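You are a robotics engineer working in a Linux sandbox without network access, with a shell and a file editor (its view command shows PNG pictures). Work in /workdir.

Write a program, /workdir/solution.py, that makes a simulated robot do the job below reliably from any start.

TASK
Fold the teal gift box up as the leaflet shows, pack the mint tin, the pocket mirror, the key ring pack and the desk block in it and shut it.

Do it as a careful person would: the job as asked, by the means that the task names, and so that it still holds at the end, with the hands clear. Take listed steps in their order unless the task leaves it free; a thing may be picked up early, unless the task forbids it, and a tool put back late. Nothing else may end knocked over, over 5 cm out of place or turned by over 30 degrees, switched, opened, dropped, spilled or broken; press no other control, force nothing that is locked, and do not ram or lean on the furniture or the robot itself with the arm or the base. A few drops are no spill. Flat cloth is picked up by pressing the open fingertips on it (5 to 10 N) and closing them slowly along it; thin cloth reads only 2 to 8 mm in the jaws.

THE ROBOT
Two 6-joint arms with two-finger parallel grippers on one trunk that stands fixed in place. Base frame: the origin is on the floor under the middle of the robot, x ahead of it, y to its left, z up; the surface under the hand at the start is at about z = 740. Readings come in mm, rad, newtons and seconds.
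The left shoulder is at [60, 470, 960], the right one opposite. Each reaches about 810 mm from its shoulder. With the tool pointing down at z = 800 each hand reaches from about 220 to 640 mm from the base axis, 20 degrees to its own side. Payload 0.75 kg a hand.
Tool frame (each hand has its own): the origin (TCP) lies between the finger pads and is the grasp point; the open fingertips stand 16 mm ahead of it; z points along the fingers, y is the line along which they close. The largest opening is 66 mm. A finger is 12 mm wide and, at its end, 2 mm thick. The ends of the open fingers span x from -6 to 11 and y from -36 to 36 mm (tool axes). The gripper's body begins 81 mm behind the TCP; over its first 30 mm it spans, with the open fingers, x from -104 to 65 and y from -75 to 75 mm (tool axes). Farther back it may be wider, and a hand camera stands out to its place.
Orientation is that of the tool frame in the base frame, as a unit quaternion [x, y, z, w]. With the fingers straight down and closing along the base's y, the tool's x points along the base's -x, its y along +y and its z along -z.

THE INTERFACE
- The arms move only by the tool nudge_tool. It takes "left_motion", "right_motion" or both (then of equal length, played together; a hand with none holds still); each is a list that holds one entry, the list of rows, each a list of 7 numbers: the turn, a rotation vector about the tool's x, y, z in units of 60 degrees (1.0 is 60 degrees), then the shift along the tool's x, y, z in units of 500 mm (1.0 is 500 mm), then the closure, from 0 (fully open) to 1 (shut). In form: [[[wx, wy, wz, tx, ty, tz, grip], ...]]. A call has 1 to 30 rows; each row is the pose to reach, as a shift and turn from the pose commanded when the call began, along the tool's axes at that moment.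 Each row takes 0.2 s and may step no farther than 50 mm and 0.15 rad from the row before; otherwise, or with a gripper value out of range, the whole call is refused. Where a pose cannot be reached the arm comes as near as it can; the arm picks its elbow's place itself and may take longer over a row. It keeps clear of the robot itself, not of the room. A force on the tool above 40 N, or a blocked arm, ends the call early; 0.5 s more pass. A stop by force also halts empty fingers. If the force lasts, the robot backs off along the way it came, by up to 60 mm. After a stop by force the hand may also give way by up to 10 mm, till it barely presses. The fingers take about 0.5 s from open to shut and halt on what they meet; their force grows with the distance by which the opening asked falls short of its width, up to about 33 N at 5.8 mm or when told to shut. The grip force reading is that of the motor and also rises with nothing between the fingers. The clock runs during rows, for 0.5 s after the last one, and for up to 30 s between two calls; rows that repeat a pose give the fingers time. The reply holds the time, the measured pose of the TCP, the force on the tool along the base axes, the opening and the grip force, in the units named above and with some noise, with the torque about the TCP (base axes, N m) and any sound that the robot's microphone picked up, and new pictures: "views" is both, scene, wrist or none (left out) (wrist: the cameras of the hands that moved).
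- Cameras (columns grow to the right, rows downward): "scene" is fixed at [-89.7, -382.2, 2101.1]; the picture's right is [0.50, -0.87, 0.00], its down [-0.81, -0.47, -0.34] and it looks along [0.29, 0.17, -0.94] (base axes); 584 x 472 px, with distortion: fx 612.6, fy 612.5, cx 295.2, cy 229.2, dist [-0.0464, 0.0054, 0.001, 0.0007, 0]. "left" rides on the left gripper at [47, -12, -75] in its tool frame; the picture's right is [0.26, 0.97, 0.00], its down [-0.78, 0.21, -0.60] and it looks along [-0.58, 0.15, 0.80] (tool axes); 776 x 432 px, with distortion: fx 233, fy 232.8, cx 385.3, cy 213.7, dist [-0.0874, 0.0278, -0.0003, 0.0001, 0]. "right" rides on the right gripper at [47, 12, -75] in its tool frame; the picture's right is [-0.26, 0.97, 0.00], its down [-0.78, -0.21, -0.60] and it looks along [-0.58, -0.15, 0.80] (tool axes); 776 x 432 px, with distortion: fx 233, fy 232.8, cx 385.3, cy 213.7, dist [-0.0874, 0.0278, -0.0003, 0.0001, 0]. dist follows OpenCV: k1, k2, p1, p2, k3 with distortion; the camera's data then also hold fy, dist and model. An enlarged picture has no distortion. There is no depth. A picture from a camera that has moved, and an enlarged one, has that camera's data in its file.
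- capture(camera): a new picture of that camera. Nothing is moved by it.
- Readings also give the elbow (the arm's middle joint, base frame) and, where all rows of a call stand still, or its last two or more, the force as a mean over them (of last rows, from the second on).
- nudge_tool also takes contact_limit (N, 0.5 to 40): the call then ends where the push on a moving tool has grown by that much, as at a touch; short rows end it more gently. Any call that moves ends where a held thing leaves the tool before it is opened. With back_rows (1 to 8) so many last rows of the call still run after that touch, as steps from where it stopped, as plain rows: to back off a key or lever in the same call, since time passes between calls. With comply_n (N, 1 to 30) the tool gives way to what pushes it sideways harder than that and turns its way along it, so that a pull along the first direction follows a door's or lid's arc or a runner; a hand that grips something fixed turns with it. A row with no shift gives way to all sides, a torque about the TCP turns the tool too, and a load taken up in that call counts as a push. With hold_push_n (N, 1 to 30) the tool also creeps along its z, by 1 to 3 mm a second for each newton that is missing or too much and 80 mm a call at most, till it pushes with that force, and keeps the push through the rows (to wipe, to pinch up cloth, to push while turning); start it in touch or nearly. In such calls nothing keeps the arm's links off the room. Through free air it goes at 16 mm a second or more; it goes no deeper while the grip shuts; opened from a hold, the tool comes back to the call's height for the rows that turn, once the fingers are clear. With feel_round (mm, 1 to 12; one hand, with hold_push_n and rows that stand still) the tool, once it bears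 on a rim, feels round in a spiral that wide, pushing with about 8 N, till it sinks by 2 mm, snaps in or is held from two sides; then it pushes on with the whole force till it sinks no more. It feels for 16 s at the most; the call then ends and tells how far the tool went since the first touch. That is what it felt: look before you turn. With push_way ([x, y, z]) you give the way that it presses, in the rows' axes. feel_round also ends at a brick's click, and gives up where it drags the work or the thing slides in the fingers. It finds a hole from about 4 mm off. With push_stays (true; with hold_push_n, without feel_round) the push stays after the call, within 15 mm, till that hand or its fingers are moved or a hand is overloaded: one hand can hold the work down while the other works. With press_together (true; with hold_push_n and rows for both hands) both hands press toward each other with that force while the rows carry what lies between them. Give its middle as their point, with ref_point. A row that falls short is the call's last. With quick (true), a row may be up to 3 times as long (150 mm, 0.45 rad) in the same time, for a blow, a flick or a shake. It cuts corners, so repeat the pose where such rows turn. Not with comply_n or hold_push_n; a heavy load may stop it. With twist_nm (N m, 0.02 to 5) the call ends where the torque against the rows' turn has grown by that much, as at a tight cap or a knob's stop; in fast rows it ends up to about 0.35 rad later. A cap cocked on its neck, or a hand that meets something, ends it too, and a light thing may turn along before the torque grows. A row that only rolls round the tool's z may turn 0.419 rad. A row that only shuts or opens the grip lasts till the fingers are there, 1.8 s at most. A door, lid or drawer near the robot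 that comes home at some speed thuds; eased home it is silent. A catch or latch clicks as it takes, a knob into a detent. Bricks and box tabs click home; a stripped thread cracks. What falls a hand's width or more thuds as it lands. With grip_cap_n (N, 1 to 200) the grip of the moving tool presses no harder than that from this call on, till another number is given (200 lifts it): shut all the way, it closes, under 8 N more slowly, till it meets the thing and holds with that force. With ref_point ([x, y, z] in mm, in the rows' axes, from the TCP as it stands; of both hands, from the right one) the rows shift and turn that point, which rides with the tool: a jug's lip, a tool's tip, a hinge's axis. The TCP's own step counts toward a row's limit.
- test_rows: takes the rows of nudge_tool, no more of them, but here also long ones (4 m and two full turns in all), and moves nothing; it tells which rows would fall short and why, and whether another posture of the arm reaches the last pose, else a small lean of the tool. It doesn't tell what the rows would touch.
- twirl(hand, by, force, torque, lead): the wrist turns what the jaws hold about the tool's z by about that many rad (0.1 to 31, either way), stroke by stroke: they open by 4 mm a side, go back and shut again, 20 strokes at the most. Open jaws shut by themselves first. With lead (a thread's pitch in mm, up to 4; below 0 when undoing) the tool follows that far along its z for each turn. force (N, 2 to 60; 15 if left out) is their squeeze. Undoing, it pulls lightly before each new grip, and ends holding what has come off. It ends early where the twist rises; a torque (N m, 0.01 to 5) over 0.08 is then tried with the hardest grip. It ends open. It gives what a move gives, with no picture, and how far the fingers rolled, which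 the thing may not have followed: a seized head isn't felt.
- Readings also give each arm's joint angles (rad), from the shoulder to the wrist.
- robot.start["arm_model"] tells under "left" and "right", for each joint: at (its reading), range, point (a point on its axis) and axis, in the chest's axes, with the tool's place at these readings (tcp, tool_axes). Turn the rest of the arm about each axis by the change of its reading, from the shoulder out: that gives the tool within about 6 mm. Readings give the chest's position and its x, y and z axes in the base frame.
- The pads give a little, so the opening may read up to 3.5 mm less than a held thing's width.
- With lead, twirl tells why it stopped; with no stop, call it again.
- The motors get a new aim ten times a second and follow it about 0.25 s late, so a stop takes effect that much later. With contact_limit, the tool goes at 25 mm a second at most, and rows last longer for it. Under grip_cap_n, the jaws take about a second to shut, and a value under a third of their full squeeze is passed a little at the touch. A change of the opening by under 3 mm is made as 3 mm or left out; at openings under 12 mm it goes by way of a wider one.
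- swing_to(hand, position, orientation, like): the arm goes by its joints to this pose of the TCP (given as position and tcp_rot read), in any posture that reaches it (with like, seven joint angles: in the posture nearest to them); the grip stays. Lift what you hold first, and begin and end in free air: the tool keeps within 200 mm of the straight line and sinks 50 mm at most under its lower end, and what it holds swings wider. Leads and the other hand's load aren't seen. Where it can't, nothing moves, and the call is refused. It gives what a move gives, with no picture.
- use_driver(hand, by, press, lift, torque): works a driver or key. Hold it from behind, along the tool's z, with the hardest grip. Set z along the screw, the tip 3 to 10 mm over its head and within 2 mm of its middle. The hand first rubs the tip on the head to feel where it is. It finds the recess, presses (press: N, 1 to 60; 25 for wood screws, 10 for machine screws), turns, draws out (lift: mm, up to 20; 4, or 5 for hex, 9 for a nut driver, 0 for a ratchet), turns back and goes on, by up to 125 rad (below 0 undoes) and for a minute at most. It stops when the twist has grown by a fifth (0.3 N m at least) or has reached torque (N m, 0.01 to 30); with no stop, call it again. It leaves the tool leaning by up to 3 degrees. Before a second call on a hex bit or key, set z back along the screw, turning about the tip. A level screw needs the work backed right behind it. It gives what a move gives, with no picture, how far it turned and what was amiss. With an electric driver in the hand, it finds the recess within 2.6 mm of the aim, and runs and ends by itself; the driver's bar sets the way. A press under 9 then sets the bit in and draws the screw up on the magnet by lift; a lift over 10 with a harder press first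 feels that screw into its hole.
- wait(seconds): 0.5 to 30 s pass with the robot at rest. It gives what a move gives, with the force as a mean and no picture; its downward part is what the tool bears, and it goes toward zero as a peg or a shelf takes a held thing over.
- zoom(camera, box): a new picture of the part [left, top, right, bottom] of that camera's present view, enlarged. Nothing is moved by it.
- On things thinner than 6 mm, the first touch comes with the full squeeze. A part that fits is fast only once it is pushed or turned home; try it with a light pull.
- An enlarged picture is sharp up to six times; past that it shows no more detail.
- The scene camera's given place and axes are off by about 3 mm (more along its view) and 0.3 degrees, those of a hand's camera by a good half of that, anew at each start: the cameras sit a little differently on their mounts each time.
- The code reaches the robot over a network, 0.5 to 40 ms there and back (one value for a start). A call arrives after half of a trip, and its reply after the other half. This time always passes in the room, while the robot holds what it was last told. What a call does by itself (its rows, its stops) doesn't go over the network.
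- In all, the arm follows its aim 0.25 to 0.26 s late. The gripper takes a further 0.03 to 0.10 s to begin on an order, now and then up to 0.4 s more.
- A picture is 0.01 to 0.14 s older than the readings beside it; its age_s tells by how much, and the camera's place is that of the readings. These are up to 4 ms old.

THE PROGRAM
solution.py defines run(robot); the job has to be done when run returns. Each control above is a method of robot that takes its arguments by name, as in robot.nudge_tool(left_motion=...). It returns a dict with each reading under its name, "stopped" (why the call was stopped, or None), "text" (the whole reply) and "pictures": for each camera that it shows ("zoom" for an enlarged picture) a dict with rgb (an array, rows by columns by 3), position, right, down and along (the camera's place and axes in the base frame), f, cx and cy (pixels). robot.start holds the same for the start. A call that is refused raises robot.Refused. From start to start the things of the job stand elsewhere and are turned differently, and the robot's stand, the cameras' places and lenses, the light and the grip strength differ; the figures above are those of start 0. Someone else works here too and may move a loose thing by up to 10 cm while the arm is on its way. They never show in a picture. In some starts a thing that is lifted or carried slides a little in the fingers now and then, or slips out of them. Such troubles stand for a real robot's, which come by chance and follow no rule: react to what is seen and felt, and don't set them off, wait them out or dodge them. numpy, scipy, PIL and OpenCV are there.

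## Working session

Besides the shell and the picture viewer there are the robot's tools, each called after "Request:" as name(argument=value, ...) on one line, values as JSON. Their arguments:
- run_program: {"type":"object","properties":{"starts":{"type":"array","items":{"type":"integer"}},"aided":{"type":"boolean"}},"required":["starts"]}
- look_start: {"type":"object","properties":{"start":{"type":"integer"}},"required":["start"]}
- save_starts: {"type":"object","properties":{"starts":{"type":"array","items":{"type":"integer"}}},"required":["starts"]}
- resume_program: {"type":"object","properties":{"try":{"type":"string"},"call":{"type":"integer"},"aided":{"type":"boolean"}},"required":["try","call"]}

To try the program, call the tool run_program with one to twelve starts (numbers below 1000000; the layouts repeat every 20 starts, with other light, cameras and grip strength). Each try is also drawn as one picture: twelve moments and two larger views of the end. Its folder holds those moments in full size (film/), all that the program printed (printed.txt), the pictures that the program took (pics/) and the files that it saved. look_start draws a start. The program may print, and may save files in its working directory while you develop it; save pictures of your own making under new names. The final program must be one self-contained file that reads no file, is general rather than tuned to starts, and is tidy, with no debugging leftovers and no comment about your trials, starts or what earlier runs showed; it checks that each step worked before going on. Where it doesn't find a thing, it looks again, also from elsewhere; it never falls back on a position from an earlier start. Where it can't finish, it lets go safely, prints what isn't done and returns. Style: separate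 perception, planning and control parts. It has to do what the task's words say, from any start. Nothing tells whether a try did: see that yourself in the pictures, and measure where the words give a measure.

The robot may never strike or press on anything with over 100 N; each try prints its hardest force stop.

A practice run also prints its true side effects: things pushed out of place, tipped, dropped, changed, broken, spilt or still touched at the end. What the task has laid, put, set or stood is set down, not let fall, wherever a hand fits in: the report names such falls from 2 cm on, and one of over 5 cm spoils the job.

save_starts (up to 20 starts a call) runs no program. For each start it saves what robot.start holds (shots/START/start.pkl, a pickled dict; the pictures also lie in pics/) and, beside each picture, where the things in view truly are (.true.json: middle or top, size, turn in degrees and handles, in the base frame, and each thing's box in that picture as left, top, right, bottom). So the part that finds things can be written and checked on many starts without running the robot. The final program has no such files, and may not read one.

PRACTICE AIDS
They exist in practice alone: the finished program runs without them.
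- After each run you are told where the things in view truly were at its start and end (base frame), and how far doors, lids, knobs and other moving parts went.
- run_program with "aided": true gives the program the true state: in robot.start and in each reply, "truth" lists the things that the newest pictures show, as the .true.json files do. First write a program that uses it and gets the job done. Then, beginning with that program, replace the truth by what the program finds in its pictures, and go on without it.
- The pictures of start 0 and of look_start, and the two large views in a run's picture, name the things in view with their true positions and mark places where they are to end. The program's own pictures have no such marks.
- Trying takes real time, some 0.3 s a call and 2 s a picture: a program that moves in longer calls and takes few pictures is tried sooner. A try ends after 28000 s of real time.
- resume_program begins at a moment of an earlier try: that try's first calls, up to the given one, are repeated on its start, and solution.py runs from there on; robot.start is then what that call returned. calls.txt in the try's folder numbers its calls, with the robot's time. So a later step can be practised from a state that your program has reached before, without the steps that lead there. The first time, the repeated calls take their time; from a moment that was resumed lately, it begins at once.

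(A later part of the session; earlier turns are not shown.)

View /workdir/runs/071_start102/film.png

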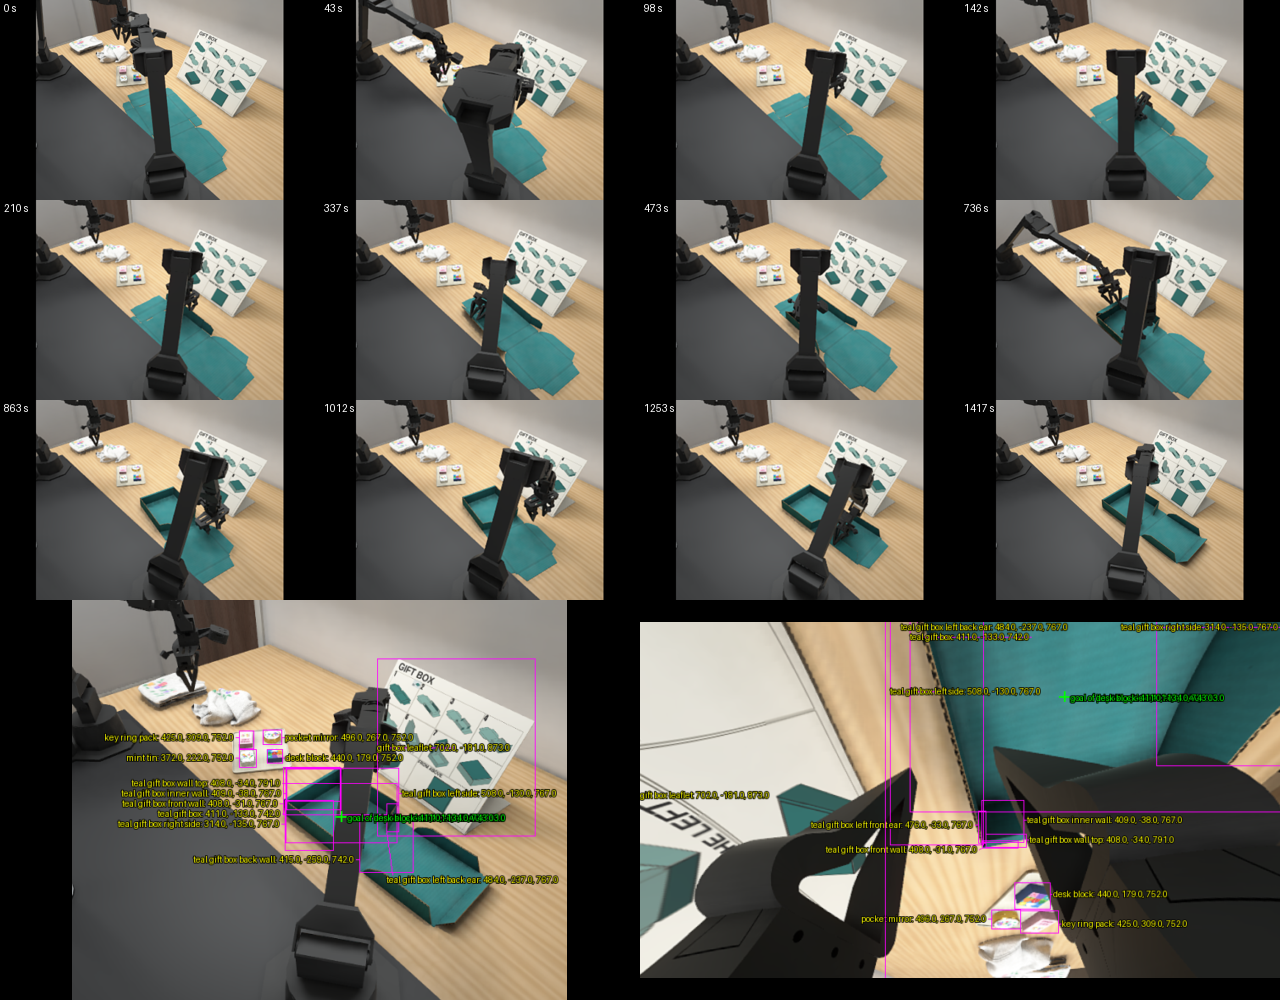

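```bash
cd /workdir; wc -l src/*; cat src/60_job.py
```

```text
    93 src/10_geometry.py
   113 src/20_box.py
   318 src/30_perception.py
   147 src/35_items.py
   578 src/40_planning.py
   313 src/50_control.py
   696 src/60_job.py
  2258 total


# ============================================================================
# The job
# ============================================================================

class GiveUp(Exception):
    """A step could not be done."""


def attempts(count, complaint):
    """Count the attempts at a step, and give up when none of them has succeeded."""
    yield from range(count)
    raise GiveUp(complaint)


# The middles of the wide areas in which the blank and the items are sought.
BLANK_AREA = table_pose(350, -170, 175)
ITEM_AREA, ITEM_AREA_REACH = (400, 90), 290

# Where the box has to stand (x, y, yaw) so that the hands reach each part of the work.
FAR_SIDE = table_pose(340, -218, 178)
NEAR_SIDE = table_pose(388, -218, 174)
EARS = table_pose(370, -212, 180)
INNER_WALL = table_pose(338, -238, 180)
FRONT_WALL = table_pose(330, -205, 180)
LOCKING = table_pose(355, -140, 180)
FAR_WING = table_pose(385, -140, 168)
NEAR_WING = table_pose(399, -140, 180)
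PACKING = table_pose(328, -124, 190)

# Settings of the creases: known ones, and lists of those among which the pictures decide.
LOCKED = {'front wall': 90.0, 'wall top': 88.0, 'inner wall': 92.0, 'left side': 88.0,
          'right side': 88.0, 'left front ear': 90.0, 'right front ear': 90.0}
DOUBLED = {**LOCKED, 'wall top': 60.0, 'inner wall': 120.0}
FRONT_SETTINGS = [dict(zip(('front wall', 'wall top', 'inner wall'), angles)) for angles in
                  [(wall, 12, 55) for wall in range(0, 70, 3)] + [(90, 84, 95)] +
                  [(wall, top, 73) for wall in range(36, 70, 3) for top in (15, 35)]]
LID_SETTINGS = [{'back wall': float(wall), 'lid': float(lid)} for wall in range(0, 91, 6)
                for lid in range(0, 97, 6) if 0.2 * wall - 4 < lid < 2.5 * wall + 13]


class Job:
    """The steps of the job. Each looks, acts and looks again until its result is seen."""

    def __init__(self, robot):
        self.rig = Rig(robot)
        self.hands = self.rig.hands
        self.scene = View(robot.start['pictures']['scene'], camera_pose(robot.start['pictures']['scene']))
        self.scene_error = np.eye(4)
        self.box = Box(BLANK_AREA)
        self.setback = np.zeros(3)
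        self.settled = {}
        self.placed = set()

    def steps(self):
        return [('finding the blank', self.find_blank),
                ('folding the far side', self.fold_far_side),
                ('folding the near side', self.fold_near_side),
                ('folding the ears', self.fold_ears),
                ('raising the front wall', self.raise_front),
                ('locking the front wall', self.lock_front),
                ('creasing the wings and the flap', self.crease_lid_flaps),
                ('raising the back wall', self.raise_back),
                ('packing the items', self.pack),
                ('shutting the lid', self.shut)]

    # ---- seeing ----

    def scene_view(self, searches=(), margin=50):
        """The scene camera's picture, enlarged about the box."""
        corners = np.vstack([apply(frames[name], panel.outline) for name, panel in PANELS.items()
                             for frames in sample_settings(self.box, searches)])
        pixels = self.scene.pixels(np.vstack([corners + margin * way for way in (X, -X, Y, -Y)]))
        size = np.array(self.scene.evidence.shape[::-1], float)
        low, high = np.clip([pixels.min(0), pixels.max(0)], 0, size)
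        half = size / 2 * max(((high - low) / size).max(), 0.2)
        middle = np.clip((low + high) / 2, half, size - half)
        picture = self.rig.scene_picture([*(middle - half), *(middle + half)])
        return View(picture, self.scene_error @ camera_pose(picture))

    def hand_view(self, side):
        picture, mount = self.rig.hand_picture(side)
        hand = self.hands[side]
        return View(picture, hand.tool @ mount @ hand.mount, (1.5, 0.4))

    def look(self, side, *searches):
        """Find the box and its folds, as they lie to the given hand; return that hand's view."""
        views = [self.hand_view(side), self.scene_view(searches)]
        fit = track(self.box, views, searches)
        if fit.matches[0] < 15 or max(fit.matches) < 80:
            self.search(self.scene_view(margin=600), 70, searches)
            raise Stopped('the box is not where it was')
        error = views[0].eye @ inv(fit.eyes[0])
        below = np.r_[self.hands[side].tool[:2, 3], TABLE]
        level = shifted(about(below, turn(UP, heading(error[:3, 0]))), (apply(error, below) - below) * [1, 1, 0])
        self.box = Box(level @ fit.box.frame, {**fit.box.angles, **self.settled})
        return views[0]

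    def search(self, view, least, searches=()):
        """Look for the box all over the table; tell whether so many points of it were seen."""
        guess = Box(locate(self.box, [view], searches, reach=280, swing=60), self.box.angles)
        fit = track(guess, [view], searches)
        if fit.matches[0] >= least:
            self.box.frame = fit.box.frame
        return fit.matches[0] >= least

    # ---- moving ----

    def choose(self, side, options, steps_of):
        """Of several ways to do a thing, the reachable one that turns the wrist least and keeps it bent."""
        hand, best = self.hands[side], None
        for option in options:
            steps = steps_of(option)
            joints, cost = hand.chain.posture(steps[0].tool), 0.0
            for step in steps:
                if joints is not None:
                    joints = hand.chain.inverse(step.tool, joints)
                if joints is not None:
                    roll = abs(joints[5]) + 0.3 * abs(joints[5] - hand.aim[5])
                    cost = max(cost, roll + 12 * max(0.65 - joints[4], 0))
            if joints is not None and (best is None or cost < best[0]):
                best = cost, option
        if best is None:
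            raise Stopped(f'the {side} hand cannot reach its work')
        return best[1]

    def withdraw(self, side):
        """Let go after a stop and rise clear of the work."""
        hand = self.hands[side]
        start = hand.tool
        if start[2, 3] < TABLE + 85:
            opening = MAX_OPENING if hand.width > 1 else 0
            for step in (Step(shifted(start, 5 * UP), opening, rows=6),
                         Step(shifted(start, 45 * UP - 45 * start[:3, 2]))):
                with contextlib.suppress(Stopped):
                    self.rig.move(**{side: [step]})
        with contextlib.suppress(Stopped):
            self.rig.anchor(side)

    @contextlib.contextmanager
    def guard(self, *sides):
        """If a motion is stopped, take these hands off the work and go on after the block."""
        try:
            yield
        except Stopped:
            for side in sides:
                self.withdraw(side)

    def park(self, side):
        if gap(self.hands[side].tool, parking_pose(side))[0] > 40:
            self.rig.travel(side, parking_pose(side))

    def hold_down(self, side, hold):
        self.rig.move(**{side: [hold.above(), hold.above(6)]})
        self.rig.touch_down(side, hold)
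        self.rig.move(**{side: [hold.press(rows=2)]})
        return hold

    def stands_at(self, station, leeway=16):
        shift, swing = gap(self.box.frame, station)
        return shift < leeway and swing < leeway / 220

    def bring_to(self, station, leeway=16):
        if self.stands_at(station, leeway):
            return
        too_far = norm((self.box.crease('left side')[0] - SHOULDERS['right'])[:2]) > 580
        if self.box.angles['left side'] < 70:
            self.drag(station)
        elif self.box.lid_angle > 25:
            self.carry('left', 'front wall', station)
        elif too_far and self.box.angles['right side'] > 70:
            self.carry('right', 'right side', station)
        else:
            self.carry('right', 'left side', station)
        self.box.frame = station

    def drag(self, goal):
        """Press both ends of the blank and slide it to a pose."""
        nearer = np.clip((self.box.point(0, -172)[0] + goal[0, 3]) / 2 - 345, -60, 45)
        plans = {'left': Slide('left', self.box.frame, goal, (nearer, -172)),
                 'right': Slide('right', self.box.frame, goal, (-65, 178))}
        for side, plan in plans.items():
            self.rig.travel(side, plan.above().tool, 0)
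        self.rig.move(**{side: plan.touch() for side, plan in plans.items()})
        before = {side: self.hands[side].tool for side in plans}
        self.rig.move(pace=18, **{side: plan.draw() for side, plan in plans.items()})
        for side, plan in plans.items():
            plan.make_up((self.hands[side].tool - before[side])[:3, 3])
        self.rig.move(pace=18, **{side: plan.finish() for side, plan in plans.items()})
        self.park('left')

    def carry(self, side, wall, goal):
        """Shift and turn the box by a standing wall."""
        def plan_for(sign):
            return Carry(self.box, wall, goal, sign)

        sign = self.choose(side, (1, -1), lambda sign: plan_for(sign).take() + plan_for(sign).draw())
        self.rig.travel(side, Carry.over(plan_for(sign).grasp), 44, height=90)
        self.look(side)
        plan = plan_for(sign)
        self.rig.move(**{side: [Step(plan.over(plan.grasp))] + plan.take()}, grip_cap_n=20)
        self.rig.move(**{side: plan.draw()}, pace=16)
        self.rig.move(**{side: plan.leave()})

    # ---- the blank ----

    def find_blank(self):
        """Find the flat blank, and learn from it how far off the arms' readings are."""
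        view = self.scene
        for _ in attempts(3, 'the blank is not found'):
            if self.search(view, 150):
                break
            for side in self.hands:
                self.park(side)
            view = self.scene_view(margin=600)
        sightings = []
        for side, other in (('right', 'left'), ('left', 'right')):
            self.park(other)
            self.learn_arm(side, sightings)
        self.setback = Y * np.clip(self.box.frame[1, 3] + 235, -20, 0)

    def clear_of_tray(self, station):
        """Where the blank lay far to the right, the tray may stand close by."""
        return shifted(station, self.setback)

    def learn_arm(self, side, sightings):
        hand, seen = self.hands[side], 0
        for _ in attempts(2, f'the {side} camera does not see the blank'):
            for goal in calibration_poses(side, self.box):
                with self.guard(side):
                    self.rig.travel(side, goal, MAX_OPENING, height=0)
                    seen += self.add_sighting(hand, sightings)
            if seen >= 4:
                return

    def add_sighting(self, hand, sightings):
        self.box = track(self.box, [self.scene_view()], []).box
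        picture, mount = self.rig.hand_picture(hand.side)
        found = sight_blank(self.box, View(picture, hand.tool @ mount @ hand.mount, (15, 4)))
        if found is None:
            return False
        sightings.append(Sighting(hand.side, hand.joints, mount, inv(self.scene_error) @ found[0], found[1]))
        chains = {side: arm.chain for side, arm in self.hands.items()}
        arms, scene_error = calibrate(chains, sightings, self.box.point(0, 90))
        for side, arm in self.hands.items():
            arm.offsets, arm.mount = arms[side]
        self.box.frame = scene_error @ inv(self.scene_error) @ self.box.frame
        self.scene_error = scene_error
        return True

    # ---- flaps ----

    def fold_flap(self, names, goal, station, searches, along=0.0, roll=48, pinch_from=27):
        """Fold a flap up from the table stroke by stroke, until it stays at the goal angle.

        It is pried up by its edge until it stands steep enough to be pinched without jamming.
        """
        def stroke_for(sign):
            return FlapStroke(self.box, names, along, sign)

        deepest, creased, rolls = overfold(goal + 7), False, 0
        for attempt in attempts(14, f'the {names[-1]} does not come up'):
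            with self.guard('right', 'left'):
                self.bring_to(station)
                sign = self.choose('right', (1, -1), lambda sign: [
                    stroke_for(sign).step(2, part, CARD) for part in (0, 25, roll)])
                self.rig.travel('right', stroke_for(sign).above(75).tool, MAX_OPENING, height=90)
                self.look('right', *searches if attempt else ())
                stroke = stroke_for(sign)
                if stroke.angle >= goal:
                    return
                if not self.stands_at(station, 24):
                    continue
                if stroke.angle < pinch_from:
                    creased |= self.pry(FlapStroke(self.box, names[-1:], along, sign), creased)
                elif stroke.angle < min(70 - 4 * rolls, 66):
                    self.pinch_and_roll(stroke, min(roll + 4 * rolls, 48), 6 * (len(names) - 1))
                    rolls = min(rolls + 1, 3)
                else:
                    self.fold_over(FoldOver(self.box, names, along, sign), deepest)
                    deepest = min(deepest + 4, 168)

    def approach_flap(self, stroke):
        self.rig.move(right=[stroke.above(60), stroke.above(10), stroke.above(10)])
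        self.rig.trim('right')
        self.rig.touch_down('right', stroke)

    def pry(self, stroke, creased):
        """Lift a flap by its edge, gently while it has no crease; tell whether it has one now."""
        self.approach_flap(stroke)
        self.rig.move(right=stroke.take_edge() + stroke.lift(stroke.LEVEL, 3, 2), grip_cap_n=10)
        stroke.press -= max(norm(self.hands['right'].force) - 27, 0)
        if creased:
            stages = (3, 20, 3, 17, 0), (20, 47, 2, 20, 6)
        else:
            stages = (3, 10, 1.5, 17, 3), (10, 17, 1, 18, 3), (17, 47, 1.2, 19, 6)
        for start, end, per_row, squeeze, pause in stages:
            self.rig.move(right=stroke.lift(start, end, per_row), pace=45, grip_cap_n=squeeze)
            if stroke.angle < 10 and self.hands['right'].squeeze < 3:
                break
            if pause:
                self.rig.wait(pause)
        self.rig.move(right=stroke.let_down(end), pace=45)
        return end > 17

    def pinch_and_roll(self, stroke, roll, slack):
        self.approach_flap(stroke)
        self.rig.move(right=stroke.pinch(20), grip_cap_n=200)
        self.rig.move(right=stroke.roll_over(roll), pace=45)
        self.rig.wait(8)
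        self.rig.move(right=stroke.roll_back(roll, springback(90 + roll) - 88 - slack), pace=45)

    def fold_over(self, stroke, angle):
        self.rig.move(right=[stroke.above(70), stroke.above(56, rows=2)])
        self.rig.trim('right')
        self.rig.move(right=[stroke.above(8)])
        self.rig.touch_down('right', stroke)
        self.rig.move(right=stroke.fold(angle), pace=45, grip_cap_n=200)
< truncated lines 329-377 >
        self.look('right')
        hold = self.hold_down('right', hold_from_behind(self.box))
        self.rig.travel('left', FrontWall(self.box, along).entry(90).tool, MAX_OPENING)
        self.look_at_front()
        plan = FrontWall(self.box, along)
        self.rig.move(left=[plan.entry(70), plan.entry(8), plan.entry(8)], grip_cap_n=200)
        self.rig.trim('left')
        return hold, plan

    def work_front(self, hold, steps, **options):
        """The left hand works while the right one braces the base against it."""
        braces = [hold.press(-0.5 * step.wrench[:3] * [1, 1, 0]) for step in steps]
        self.rig.move(left=steps, right=braces, **options)

    def raise_front(self):
        """Crease the inner wall, then the front wall, so that both stay part way up."""
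        search = [{'wall top': 0.15 * angle, 'inner wall': 0.85 * angle} for angle in range(0, 111, 2)]
        self.fold_flap(['wall top', 'inner wall'], 58, INNER_WALL, [search], roll=34)
        for _ in attempts(4, 'the front wall does not come up'):
            with self.guard('left', 'right'):
                hold, plan = self.get_under_front(FRONT_WALL, 0)
                self.work_front(hold, plan.scoop() + plan.raise_wall())
                self.rig.wait(6)
                self.work_front(hold, plan.lower_wall())
                self.rig.move(right=hold.leave())
                self.look_at_front()
            self.park('left')
            if self.box.angles['front wall'] > 30:
                return

    def lock_front(self):
        """Roll the inner wall over the ears and press its tabs home."""
        for _ in attempts(6, 'the tabs of the front wall do not click'):
            with self.guard('right', 'left'):
                self.double_front()
            if self.check_front() > 82:
                self.settled = LOCKED
                self.box.angles.update(LOCKED)
                return

    def check_front(self):
        with self.guard('left'):
            self.rig.travel('left', FrontWall(self.box, 70).overhead().tool, MAX_OPENING)
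            self.look_at_front()
        self.park('left')
        return self.box.angles['front wall']

    def double_front(self):
        hold, plan = self.get_under_front(LOCKING, 70)
        self.work_front(hold, plan.scoop() + plan.raise_wall() + plan.bend_in())
        self.rig.trim('left')
        self.work_front(hold, plan.roll_over())
        self.work_front(hold, plan.squeeze(20))
        self.rig.wait(6)
        height = 18
        if self.hands['left'].width < 12:
            self.rig.move(left=plan.squeeze(20), grip_cap_n=12)
            self.rig.move(right=hold.leave())
            height = self.press_tabs(plan)
            hold = hold_from_behind(self.box)
            self.rig.travel('right', hold.above().tool, height=110)
            self.hold_down('right', hold)
        self.rig.move(left=plan.leave(height))
        self.rig.move(right=hold.leave())

    def press_tabs(self, plan):
        """The left hand pinches both walls at one end; the right one presses the other end down.

        Returns the height at which the left fingertips end.
        """
        def ridge(force, **details):
            return press_ridge(self.box, aside, force, **details)

        right, aside, height, clicks = self.hands['right'], 0.0, 18, self.rig.clicks
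        self.box.angles.update(DOUBLED)
        self.rig.travel('right', ridge(0, height=44).tool, 0, height=110)
        self.look('right')
        for _ in range(4):
            self.rig.move(right=[ridge(0, height=8)] * 2)
            self.rig.trim('right')
            for forces in ((14, 14), (24, 32, 38, 38)):
                self.rig.move(right=[ridge(force) for force in forces])
                if right.miss[2] < -8:
                    break
            else:
                height = self.slide_down(plan, clicks)
                break
            aside -= 3 * np.sign(right.miss @ self.box.direction(Y))
            self.rig.move(right=[Step(shifted(right.tool, (10 - right.miss[2]) * UP), rows=5)])
        self.rig.move(right=[ridge(0, height=6, rows=5), ridge(0, height=44)])
        return height

    def slide_down(self, plan, clicks):
        """The left hand draws the pinched walls down, harder while no new click has been heard."""
        self.rig.move(left=plan.squeeze(15, 20))
        for height, force, pause in ((9, 28, 4), (7, 32, 8)):
            self.rig.move(left=plan.squeeze(height, force))
            if self.rig.clicks == clicks:
                self.rig.wait(pause)
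            if self.rig.clicks > clicks:
                break
        return height + self.hands['left'].miss[2]

    # ---- the back wall and the lid ----

    def crease_lid_flaps(self):
        """The wings must stand square to enter the box; the flap stays wider, so that it grips."""
        for name, station, along in (('left lid wing', FAR_WING, 36), ('right lid wing', NEAR_WING, -28)):
            self.fold_flap([name], 88, station, [angles_of(name, 0, 108)], along)
        self.fold_flap(['lid flap'], 65, NEAR_WING, [angles_of('lid flap', 0, 108)],
                       along=-12, roll=40, pinch_from=34)

    def gauge_lid(self):
        """Read the angles of the back wall and the lid from the scene camera alone."""
        fit = track(self.box, [self.scene_view([LID_SETTINGS])], [LID_SETTINGS])
        self.box.angles.update({name: fit.box.angles[name] for name in LID_SETTINGS[0]})

    def overlook(self, *searches):
        self.rig.travel('left', overlooking_pose(self.box), MAX_OPENING)
        return self.look('left', *searches)

    def raise_back(self):
        """With the left hand on the base: clear the back ears out of the way, then raise the back wall."""
        for attempt in attempts(6, 'the back wall does not come up'):
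            with self.guard('right', 'left'):
                self.bring_to(PACKING, 30 if attempt else 16)
                if not attempt:
                    self.park('right')
                self.overlook(*[LID_SETTINGS] if attempt else ())
                if self.box.angles['back wall'] > 34:
                    return
                hold = hold_from_front(self.box)
                self.rig.travel('left', hold.above().tool, 0)
                self.hold_down('left', hold)
                if self.box.lid_angle < 13:
                    for name in ('right back ear', 'left back ear'):
                        self.push_ear(name)
                    self.lift_lid()
                if self.box.lid_angle < 36:
                    self.raise_lid()
                self.push_back_wall()
                self.rig.move(left=hold.leave())

    def push_ear(self, name):
        """Push an ear in, farther each time, until it stays inside the back wall's crease."""
        def plan_for(sign):
            return EarPush(self.box, name, sign, 146 + 6 * pushes)

        for pushes in range(4):
            sign = self.choose('right', (1, -1), lambda sign: plan_for(sign).push())
            plan = plan_for(sign)
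            self.rig.travel('right', plan.step(min(plan.start, 50), 70).tool, 0, height=90)
            self.look('right', angles_of(name, 30, 116))
            if self.box.angles[name] > 88 or pushes == 3:
                return
            plan = plan_for(sign)
            self.rig.move(right=[plan.step(plan.start, 70)] + plan.push())
            self.rig.trim('right')
            self.rig.wait(5)
            self.rig.move(right=plan.leave())

    def lift_lid(self):
        sign = self.choose('right', (1, -1), lambda sign: LidLift(self.box, sign).up())
        self.rig.travel('right', Carry.over(LidLift(self.box, sign).flap.grasp), 44, height=90)
        self.look('right')
        plan = LidLift(self.box, sign)
        self.rig.move(right=[Step(Carry.over(plan.flap.grasp))] + plan.flap.take(), grip_cap_n=20)
        self.rig.move(right=plan.up())
        self.rig.wait(5)
        self.rig.move(right=plan.down())
        self.gauge_lid()
        if self.box.lid_angle < 13:
            raise Stopped('the lid has sunk back')

    @contextlib.contextmanager
    def behind_lid(self):
        """However the work on the lid ends, the right hand then backs away from it."""
        try:
            yield
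        finally:
            self.rig.move(right=[Step(away_from_lid(self.box, self.hands['right'].aimed_tool))], pace=22)

    def reachable_sweep(self, sweep_for, end):
        sign = self.choose('right', (1, -1), lambda sign: sweep_for(self.box, sign).sweep(
            self.box.lid_angle, end, stride=10))
        return sweep_for(self.box, sign)

    def raise_lid(self):
        plan = self.reachable_sweep(raising_sweep, 98)
        start = plan.enter()[0].tool
        self.rig.travel('right', shifted(start, -65 * start[:3, 2]), 0, height=180)
        with self.behind_lid():
            self.rig.move(right=plan.enter() + plan.sweep(plan.first, 98))
            self.rig.wait(7)
            self.rig.move(right=plan.sweep(98, 46, 3, stride=8) + [plan.at(42, 30)])
        self.gauge_lid()
        if self.box.lid_angle < 33:
            raise Stopped('the lid has sunk back')

    def push_back_wall(self):
        sign = self.choose('right', (1, -1), lambda sign: BackWallPush(self.box, sign).push())
        plan = BackWallPush(self.box, sign)
        self.rig.travel('right', plan.entry(120).tool, 0)
        with self.behind_lid():
            self.rig.move(right=plan.push())
            self.rig.wait(10)
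            self.rig.move(right=plan.ease_off())

    # ---- packing ----

    def pack(self):
        """An item that has fallen into the box is taken first; one that resists waits for the others."""
        sights, surveys, tries = {}, 0, dict.fromkeys(ITEMS, 0)
        for _ in attempts(14, 'not all of the items are in the box'):
            with self.guard('left'):
                self.bring_to(PACKING, 40)
                inside = self.overlook(LID_SETTINGS)
                self.placed = {name for name in self.placed if self.is_packed(name, inside)}
                missing = [name for name in ITEMS if name not in self.placed]
                if not missing:
                    return
                if any(name not in sights for name in missing):
                    views = [inside] + self.survey(wide=surveys > 0)
                    sights = find_items(views, ITEM_AREA, ITEM_AREA_REACH)
                    surveys += 1
                name = min(missing, key=lambda name: (not self.box.holds(sights[name][1:3]), tries[name]))
                tries[name] += 1
                self.transfer(name, sights.pop(name))

    def survey(self, wide):
        views = []
        for goal in survey_poses(wide):
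            self.rig.travel('left', goal, MAX_OPENING)
            views.append(self.hand_view('left'))
        return views

    def is_packed(self, name, view):
        sight = item_candidates([view], name, self.box.point(*ITEMS[name].slot), 14, 1.0)[0]
        return sight.score > FAINTLY_SEEN

    def transfer(self, name, sight):
        """Look at an item from close by, take it and set it down in its slot."""
        def plan_for(way):
            return Transfer(self.box, name, sight, *way)

        def key_steps(way):
            plan = plan_for(way)
            return [plan.hover()] + plan.take()[:1]

        left, item = self.hands['left'], ITEMS[name]
        lean = 28 if item.slot[1] > 0 else 16
        way = self.choose('left', [(spin, lean) for spin in range(0, 360, item.spin)], key_steps)
        self.rig.travel('left', plan_for(way).hover().tool, MAX_OPENING, height=100)
        sight = find_item_near(self.hand_view('left'), name, sight)
        if sight.score < CLEARLY_SEEN:
            raise Stopped(f'the {name} is not where it was')
        plan = plan_for(way)
        self.rig.move(left=plan.descend())
        self.rig.trim('left')
        self.rig.move(left=plan.take(), grip_cap_n=9)
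        if abs(left.width - item.width + 1) > 5:
            raise Stopped(f'the {name} is not in the fingers')
        self.rig.move(left=plan.lift(), loaded=True)
        self.rig.travel('left', plan.before_slot().tool, height=0, loaded=True)
        self.rig.move(left=plan.lower(), loaded=True)
        self.placed.add(name)
        self.rig.trim('left')
        self.rig.move(left=plan.set_down())
        self.rig.move(left=plan.leave())

    # ---- shutting ----

    def shut(self):
        for attempt in attempts(7, 'the lid does not stay shut'):
            with self.guard('left', 'right'):
                self.bring_to(PACKING, 40)
                self.overlook(LID_SETTINGS)
                if self.box.lid_angle > 174:
                    break
                self.sweep_shut(min(15 + 3 * attempt, 24))
                self.rig.wait(5)
        for side in self.hands:
            self.park(side)

    def sweep_shut(self, depth):
        """The right hand swings the lid over; the left one backs the box and tucks the flap in."""
        front = FrontWall(self.box)
        self.rig.travel('left', front.backstop(70, 8).tool, 0)
        self.rig.move(left=[front.backstop(0, 8)] * 2)
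        self.rig.trim('left')
        self.rig.move(left=[front.backstop()] * 2)
        lid = self.reachable_sweep(shutting_sweep, 180)
        self.rig.travel('right', away_from_lid(self.box, lid.enter()[0].tool), 0)
        with self.behind_lid():
            self.rig.move(right=lid.enter(), pace=22)
            for start, end in ((lid.first, 135), (135, 153), (153, 163)):
                if end > lid.first:
                    steps = lid.sweep(max(start, lid.first), end, stride=2.5)
                    self.rig.move(right=steps, left=[
                        front.backstop(force=step.wrench[:3] @ front.outward) for step in steps])
            self.rig.move(left=front.tuck(depth))
            self.rig.move(right=[lid.at(168, rows=3), lid.at(172, rows=3)], left=front.guide_down(depth))
            if self.hands['right'].miss[2] > 3:
                raise Stopped('the flap has landed on the wall')
            self.rig.move(left=front.back_to_wall())
            self.rig.move(right=lid.sweep(172, 178))
            self.rig.move(right=[lid.at(180, 0, force, rows=4) for force in (10, 10, 24, 24)])
            self.rig.wait(10)
            self.rig.move(right=[lid.at(180, 3, 0, rows=4), lid.at(180, 20, 0, rows=4), lid.at(180, 60, 0)])
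        self.rig.move(left=[front.backstop(0, 8), front.backstop(80, 8)])

    def let_go(self):
        for side in self.hands:
            with contextlib.suppress(self.rig.robot.Refused):
                self.withdraw(side)


def run(robot):
    job = Job(robot)
    steps = job.steps()
    for number, (_, step) in enumerate(steps):
        try:
            step()
        except (GiveUp, Stopped, robot.Refused) as reason:
            job.let_go()
            print(f'Stopped: {reason}. Not done:', ', '.join(name for name, _ in steps[number:]))
            return
    print('The box is folded, packed and shut.')
```

```bash
cd /workdir; sed -n 238,300p src/60_job.py; cat src/30_perception.py
```

```text
        self.box = track(self.box, [self.scene_view()], []).box
        picture, mount = self.rig.hand_picture(hand.side)
        found = sight_blank(self.box, View(picture, hand.tool @ mount @ hand.mount, (15, 4)))
        if found is None:
            return False
        sightings.append(Sighting(hand.side, hand.joints, mount, inv(self.scene_error) @ found[0], found[1]))
        chains = {side: arm.chain for side, arm in self.hands.items()}
        arms, scene_error = calibrate(chains, sightings, self.box.point(0, 90))
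        for side, arm in self.hands.items():
            arm.offsets, arm.mount = arms[side]
        self.box.frame = scene_error @ inv(self.scene_error) @ self.box.frame
        self.scene_error = scene_error
        return True

    # ---- flaps ----

    def fold_flap(self, names, goal, station, searches, along=0.0, roll=48, pinch_from=27):
        """Fold a flap up from the table stroke by stroke, until it stays at the goal angle.

        It is pried up by its edge until it stands steep enough to be pinched without jamming.
        """
        def stroke_for(sign):
            return FlapStroke(self.box, names, along, sign)

        deepest, creased, rolls = overfold(goal + 7), False, 0
        for attempt in attempts(14, f'the {names[-1]} does not come up'):
            with self.guard('right', 'left'):
                self.bring_to(station)
                sign = self.choose('right', (1, -1), lambda sign: [
                    stroke_for(sign).step(2, part, CARD) for part in (0, 25, roll)])
                self.rig.travel('right', stroke_for(sign).above(75).tool, MAX_OPENING, height=90)
                self.look('right', *searches if attempt else ())
                stroke = stroke_for(sign)
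                if stroke.angle >= goal:
                    return
                if not self.stands_at(station, 24):
                    continue
                if stroke.angle < pinch_from:
                    creased |= self.pry(FlapStroke(self.box, names[-1:], along, sign), creased)
                elif stroke.angle < min(70 - 4 * rolls, 66):
                    self.pinch_and_roll(stroke, min(roll + 4 * rolls, 48), 6 * (len(names) - 1))
                    rolls = min(rolls + 1, 3)
                else:
                    self.fold_over(FoldOver(self.box, names, along, sign), deepest)
                    deepest = min(deepest + 4, 168)

    def approach_flap(self, stroke):
        self.rig.move(right=[stroke.above(60), stroke.above(10), stroke.above(10)])
        self.rig.trim('right')
        self.rig.touch_down('right', stroke)

    def pry(self, stroke, creased):
        """Lift a flap by its edge, gently while it has no crease; tell whether it has one now."""
        self.approach_flap(stroke)
        self.rig.move(right=stroke.take_edge() + stroke.lift(stroke.LEVEL, 3, 2), grip_cap_n=10)
        stroke.press -= max(norm(self.hands['right'].force) - 27, 0)
        if creased:
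            stages = (3, 20, 3, 17, 0), (20, 47, 2, 20, 6)
        else:
            stages = (3, 10, 1.5, 17, 3), (10, 17, 1, 18, 3), (17, 47, 1.2, 19, 6)
        for start, end, per_row, squeeze, pause in stages:
            self.rig.move(right=stroke.lift(start, end, per_row), pace=45, grip_cap_n=squeeze)
            if stroke.angle < 10 and self.hands['right'].squeeze < 3:

# ============================================================================
# Perception: the box
#
# The card's faces are teal and its cut edges tan. The model is cast into the
# pictures, and moved and folded until its teal parts cover those that are seen.
# ============================================================================

Solid = namedtuple('Solid', 'panel outline normals offsets teal')
FOLDS = [name for name in PANELS if name != 'base']


def make_solid(panel, outline, hole=False):
    """A convex piece of card as bounding planes, each of them teal or not."""
    edges = np.roll(outline, -1, 0) - outline
    sides = np.cross(edges, UP) / norm(edges, axis=1, keepdims=True)
    offsets = (sides * outline).sum(1)
    creases = np.array([other.crease for name, other in PANELS.items()
                        if panel in (name, other.parent)])
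    joined = np.abs(creases @ sides.T - offsets).min(0) < 0.1
    return Solid(panel, outline, np.vstack([UP, -UP, sides]),
                 np.r_[CARD + 0.05 * hole, 0.05 * hole, offsets],
                 np.r_[True, True, joined] & (not hole))


def make_solids():
    solids = [make_solid(name, panel.outline) for name, panel in PANELS.items()]
    for sign in (1, -1):
        for panel, outline in (('inner wall', TAB), ('base', SLOT)):
            points = np.array([[sign * x, y, 0.0] for x, y in outline[::sign]])
            solids.append(make_solid(panel, points, hole=outline is SLOT))
    return solids


def make_rims():
    """Points along both faces of every solid's outline, with their tangents and solids."""
    rims = []
    for index, solid in enumerate(SOLIDS):
        for start, end in zip(solid.outline, np.roll(solid.outline, -1, 0)):
            count = int(norm(end - start) / 5)
            rims += [(start + (end - start) * (i + 0.5) / count + height * UP, unit(end - start), index)
                     for i in range(count) for height in (0, CARD)]
    return [np.array(column) for column in zip(*rims)]


def carried_by(names):
    """The indices of the solids that move when these creases fold."""
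    def carried(panel):
        return panel is not None and (panel in names or carried(PANELS[panel].parent))

    return [index for index, solid in enumerate(SOLIDS) if carried(solid.panel)]


def all_but(indices):
    return [index for index in range(len(SOLIDS)) if index not in indices]


SOLIDS = make_solids()
RIM_POINTS, RIM_TANGENTS, RIM_SOLIDS = make_rims()


def camera_pose(picture):
    axes = np.stack([picture['right'], picture['down'], picture['along']], 1)
    return pose(picture['position'], Rotation.from_matrix(axes).as_matrix())


class View:
    """A picture with the pose of its camera, and how far off that pose may be.

    Its evidence is 1 on teal, -1 on the table and other light things, and 0 on
    the dark robot, which may hide either. Seams are the thin, speckled lines
    that cut edges draw across the teal.
    """

    def __init__(self, picture, eye, slack=(0.01, 0.001)):
        self.picture, self.eye = picture, eye
        self.slack = np.repeat(slack, 3)
        self.colours = cv2.GaussianBlur(picture['rgb'].astype(np.float32), (0, 0), 0.7)
        red, green, blue = cv2.split(self.colours)
        teal = green - red > 0.18 * (green + red + 20)
        light = (red - blue > 0.2 * red + 8) | (red > 0.72 * np.percentile(red[::4, ::4], 92))
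        teal, light, patch = teal.astype(np.uint8), light.astype(np.uint8), np.ones((9, 9))
        seams = (cv2.morphologyEx(teal, cv2.MORPH_CLOSE, patch) > teal) & cv2.dilate(light, patch)
        self.evidence = np.where(teal, 1, -1.0 * (light | seams)).astype(np.float32)
        self.seams = cv2.blur(cv2.dilate(seams, np.ones((5, 5))).astype(np.float32), (5, 5))
        self.contrast = green - red

    def pixels(self, points):
        """Where points show; those that the lens cannot take in land far outside."""
        local = (points - self.eye[:3, 3]) @ self.eye[:3, :3]
        x, y = (local[..., axis] / np.maximum(local[..., 2], 1e-3) for axis in (0, 1))
        k1, k2, p1, p2, k3 = self.picture.get('dist', np.zeros(5))
        square = np.minimum(x * x + y * y, 4)
        gain = 1 + square * (k1 + square * (k2 + square * k3))
        x, y = np.clip([x, y], -9, 9)
        column = x * gain + 2 * p1 * x * y + p2 * (square + 2 * x * x)
        row = y * gain + 2 * p2 * x * y + p1 * (square + 2 * y * y)
        return np.stack([self.picture['cx'] + self.picture['f'] * column,
                         self.picture['cy'] + self.picture.get('fy', self.picture['f']) * row], -1)

    def shows(self, pixels, margin=3):
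        size = np.array(self.evidence.shape[::-1])
        return ((pixels > margin) & (pixels < size - 1 - margin)).all(-1)


def sample(image, pixels):
    return cv2.remap(image, pixels.astype(np.float32), None, cv2.INTER_LINEAR)


def cast(frames, eye, rays, indices, behind=None):
    """For each ray from the eye: the inverse of its length to the card, the solid and its colour."""
    if behind is None:
        behind = np.zeros(len(rays), np.float32), np.full(len(rays), -1), np.zeros(len(rays), bool)
    nearness, owner, teal = (array.copy() for array in behind)
    rays = np.ascontiguousarray(rays.T, np.float32)
    for index in indices:
        solid = SOLIDS[index]
        frame = frames[solid.panel]
        normals = solid.normals @ frame[:3, :3].T
        clearance = normals @ (eye[:3, 3] - frame[:3, 3]) - solid.offsets + 1e-6
        rates = (normals / -clearance[:, None]).astype(np.float32) @ rays
        facing = clearance > 0
        if not facing.any():
            continue
        entry = rates[facing].min(0)
        hit = np.flatnonzero((entry > nearness) & (entry > rates[~facing].max(0)))
        nearness[hit], owner[hit] = entry[hit], index
        teal[hit] = solid.teal[facing][rates[:, hit][facing].argmin(0)]
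    return nearness, owner, teal


def table_grid(centre, count, pitch):
    steps = np.arange(-count, count + 1) * pitch
    x, y = np.meshgrid(centre[0] + steps, centre[1] + steps)
    return np.stack([x, y, np.full(x.shape, centre[2])], -1)


def unknown_in(searches):
    return [name for options in searches for name in options[0]]


def sample_settings(box, searches):
    """The panels' frames as they were last known, and for some of the settings to be searched."""
    return [box.panel_frames(**option) for options in [[{}], *searches] for option in options[::-13]]


def locate(box, views, searches=(), reach=130, swing=18):
    """The box's pose to a few mm, by sliding its image over the pictures on the table's plane.

    Panels whose folds are still to be found may account for teal, but need not lie on it;
    nor need the base of the formed box, which the items may cover.
    """
    pitch, size = 5.0, 72
    margin, centre = int(reach / pitch), box.point(0, 90)
    loose = carried_by(unknown_in(searches))
    if box.angles['front wall'] > 80:
        loose += [index for index, solid in enumerate(SOLIDS) if solid.panel == 'base']
    settings = sample_settings(box, searches)
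    turns = np.arange(-swing, swing + 1, 2.0)
    offsets = table_grid(np.zeros(3), margin, pitch)
    scores = -0.3 * np.abs(turns)[:, None, None] - 0.1 * norm(offsets, axis=-1)
    for view in views:
        seen = sample(view.evidence, view.pixels(table_grid(centre, size + margin, pitch)))
        seen = np.dstack([np.minimum(seen, 0), np.maximum(seen, 0)])
        rays = table_grid(centre, size, pitch).reshape(-1, 3) - view.eye[:3, 3]
        sure = cast(box.panel_frames(), view.eye, rays, all_but(loose))[2]
        possible = np.any([sure] + [cast(frames, view.eye, rays, loose)[2] for frames in settings], 0)
        drawn = np.stack([sure, possible], -1).reshape(2 * size + 1, -1, 2).astype(np.float32)
        for score, angle in zip(scores, turns):
            spin = cv2.getRotationMatrix2D((size, size), -angle, 1)
            score += cv2.matchTemplate(seen, cv2.warpAffine(drawn, spin, drawn.shape[:2]), cv2.TM_CCORR)
    best = np.unravel_index(scores.argmax(), scores.shape)
    return shifted(about(centre, turn(UP, turns[best[0]])) @ box.frame, offsets[best[1:]])


def best_folds(box, views, options):
    """Of several settings of some creases, the one that agrees best with the pictures."""
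    moving = carried_by(options[0])
    settings = [box.panel_frames(**option) for option in options]
    corners = np.vstack([apply(frames[SOLIDS[index].panel], SOLIDS[index].outline)
                         for frames in settings[::3] for index in moving])
    scores = -1e-3 * np.array([sum(abs(angle - box.angles[name]) for name, angle in option.items())
                               for option in options])
    for view in views:
        local = apply(inv(view.eye), corners)
        spread = np.clip(local[:, :2] / np.maximum(local[:, 2:], 1), [-1.7, -1], [1.7, 1])
        x, y = np.meshgrid(*np.linspace(spread.min(0), spread.max(0), 130).T)
        rays = np.stack([x, y, np.ones(x.shape)], -1) @ view.eye[:3, :3].T
        pixels = view.pixels(view.eye[:3, 3] + rays)
        evidence, seams = sample(view.evidence, pixels), sample(view.seams, pixels)
        rays, evidence, seams = (values[evidence != 0] for values in (rays, evidence, seams))
        rest = cast(settings[0], view.eye, rays, all_but(moving))
        for number, frames in enumerate(settings):
            _, owner, teal = cast(frames, view.eye, rays, moving, rest)
            scores[number] += evidence @ teal + 4 * seams @ ((owner >= 0) & ~teal)
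    return options[scores.argmax()]


def teal_borders(box, view):
    """Rim points where the model's teal ends in a view, with the one-pixel step that leaves the teal."""
    frames = box.panel_frames()
    placing = np.array([frames[solid.panel] for solid in SOLIDS])[RIM_SOLIDS]
    points = np.einsum('nij,nj->ni', placing[:, :3, :3], RIM_POINTS) + placing[:, :3, 3]
    tangents = np.einsum('nij,nj->ni', placing[:, :3, :3], RIM_TANGENTS)
    shown = view.shows(view.pixels(points))
    points, tangents, solids = points[shown], tangents[shown], RIM_SOLIDS[shown]
    rays = points - view.eye[:3, 3]
    across = np.cross(rays, tangents)
    across /= norm(across, axis=1, keepdims=True)
    across /= norm(view.pixels(points + across) - view.pixels(points), axis=1, keepdims=True)
    before, after = (cast(frames, view.eye, rays + step * across, all_but(())) for step in (-1.2, 1.2))
    border = (before[2] != after[2]) & ((before[1] == solids) | (after[1] == solids))
    across[after[2]] *= -1
    return points[border], across[border], solids[border]


def match_borders(box, view, radius):
    """The model's borders that are seen within so many pixels, and by how many they are missed."""
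    points, across, solids = teal_borders(box, view)
    if not len(points):
        return points, across, solids, np.zeros(0)
    steps = np.arange(-radius - 2, radius + 2.1, 0.5)
    start = view.pixels(points)
    pixels = start[:, None] + (view.pixels(points + across) - start)[:, None] * steps[:, None]
    evidence, contrast = sample(view.evidence, pixels), sample(view.contrast, pixels)
    drop = contrast[:, 3:-5] - contrast[:, 5:-3]
    ends = (evidence[:, :-8] > 0.5) & (np.minimum(evidence[:, 6:-2], evidence[:, 8:]) < -0.4)
    scores = drop * ends * (1 - 0.5 * (steps[4:-4] / radius) ** 2)
    best = scores.argmax(1)
    seen = np.flatnonzero((scores.max(1) > 5) & (best > 0) & (best < drop.shape[1] - 1))
    low, peak, high = (drop[seen, best[seen] + step] for step in (-1, 0, 1))
    between = np.clip((high - low) / np.maximum(2 * (2 * peak - low - high), 1e-3), -1, 1)
    return points[seen], across[seen], solids[seen], steps[4:-4][best[seen]] + 0.5 * between


Fit = namedtuple('Fit', 'box eyes covariance matches')


def refine(box, views, slack, radii):
    """Fit the box's pose, its folds and the cameras' poses to the borders that are seen.

    Slack tells how far off x, y, yaw and each of FOLDS may be.
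    """
    sigma = np.concatenate([slack] + [view.slack for view in views])
    state = np.zeros(len(sigma))
    eyes, fitted = [view.eye for view in views], box
    views = [copy.copy(view) for view in views]
    for radius in radii:
        levers, misses = [], []
        for number, view in enumerate(views):
            points, across, solids, miss = match_borders(fitted, view, radius)
            gradient = across / (across ** 2).sum(1, keepdims=True)

            def turning(origin):
                return np.radians(np.cross(points - origin, gradient))

            lever = np.zeros((len(points), len(sigma)))
            lever[:, :2], lever[:, 2] = gradient[:, :2], turning(fitted.frame[:3, 3])[:, 2]
            for column, (name, origin, axis) in enumerate(fitted.hinges(), 3):
                lever[:, column] = turning(origin) @ axis * np.isin(solids, carried_by([name]))
            first = len(slack) + 6 * number
            lever[:, first:first + 6] = -np.hstack([gradient, turning(view.eye[:3, 3])])
            levers.append(lever)
            misses.append(miss)
        lever, miss = np.vstack(levers), np.concatenate(misses)
        change = np.zeros(len(sigma))
        for scale in (0.6, 0.4, 0.3, 0.25, 0.25):
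            weight = 1 / (1 + ((miss - lever @ change) / (scale * radius + 0.4)) ** 2) ** 2
            weighted = lever.T * weight / (0.3 * radius + 0.6) ** 2
            information = weighted @ lever + np.diag(sigma ** -2.0)
            change = np.linalg.solve(information, weighted @ miss - state / sigma ** 2)
        state += change
        fitted = Box(shifted(box.frame @ pose(np.zeros(3), turn(UP, state[2])), [*state[:2], 0]),
                     {name: box.angles[name] + state[3 + i] for i, name in enumerate(FOLDS)})
        for view, eye, offset in zip(views, eyes, state[len(slack):].reshape(-1, 6)):
            view.eye = pose(eye[:3, 3] + offset[:3], from_rotvec(np.radians(offset[3:])) @ eye[:3, :3])
    return Fit(fitted, [view.eye for view in views], inv(information),
               [int((np.abs(miss) < 1.2).sum()) for miss in misses])


def fold_slack(box, unknown, give):
    """Creases that were never folded lie flat; the others give a little."""
    return [10 if name in unknown else give if abs(box.angles[name]) > 1 else 0.05 for name in FOLDS]


def refolded(box, views, searches):
    for options in searches:
        box = Box(box.frame, {**box.angles, **best_folds(box, views, options)})
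    return box


def fit_from(box, views, searches):
    for radii, give in (((12, 8, 5, 4), 0.05), ((5, 3, 2, 2), 3)):
        box = refolded(box, views, searches)
        fit = refine(box, views, [10, 10, 3] + fold_slack(box, unknown_in(searches), give), radii)
        box, views = fit.box, [moved(view, eye) for view, eye in zip(views, fit.eyes)]
    return fit


def track(box, views, searches):
    """Find the box again. Each search lists the settings that some creases may now have."""
    guesses = [locate(box, views, searches)]
    if gap(guesses[0], box.frame)[0] > 9:
        for frame in (locate(box, views), locate(refolded(box, views, searches), views), box.frame):
            if all(gap(frame, guess)[0] > 9 for guess in guesses):
                guesses.append(frame)
    fits = [fit_from(Box(frame, box.angles), views, searches) for frame in guesses]
    return max(fits, key=lambda fit: sum(fit.matches))


def moved(view, eye):
    view = copy.copy(view)
    view.eye = eye
    return view


def angles_of(name, low, high):
    return [{name: float(angle)} for angle in range(low, high + 1, 2)]
```

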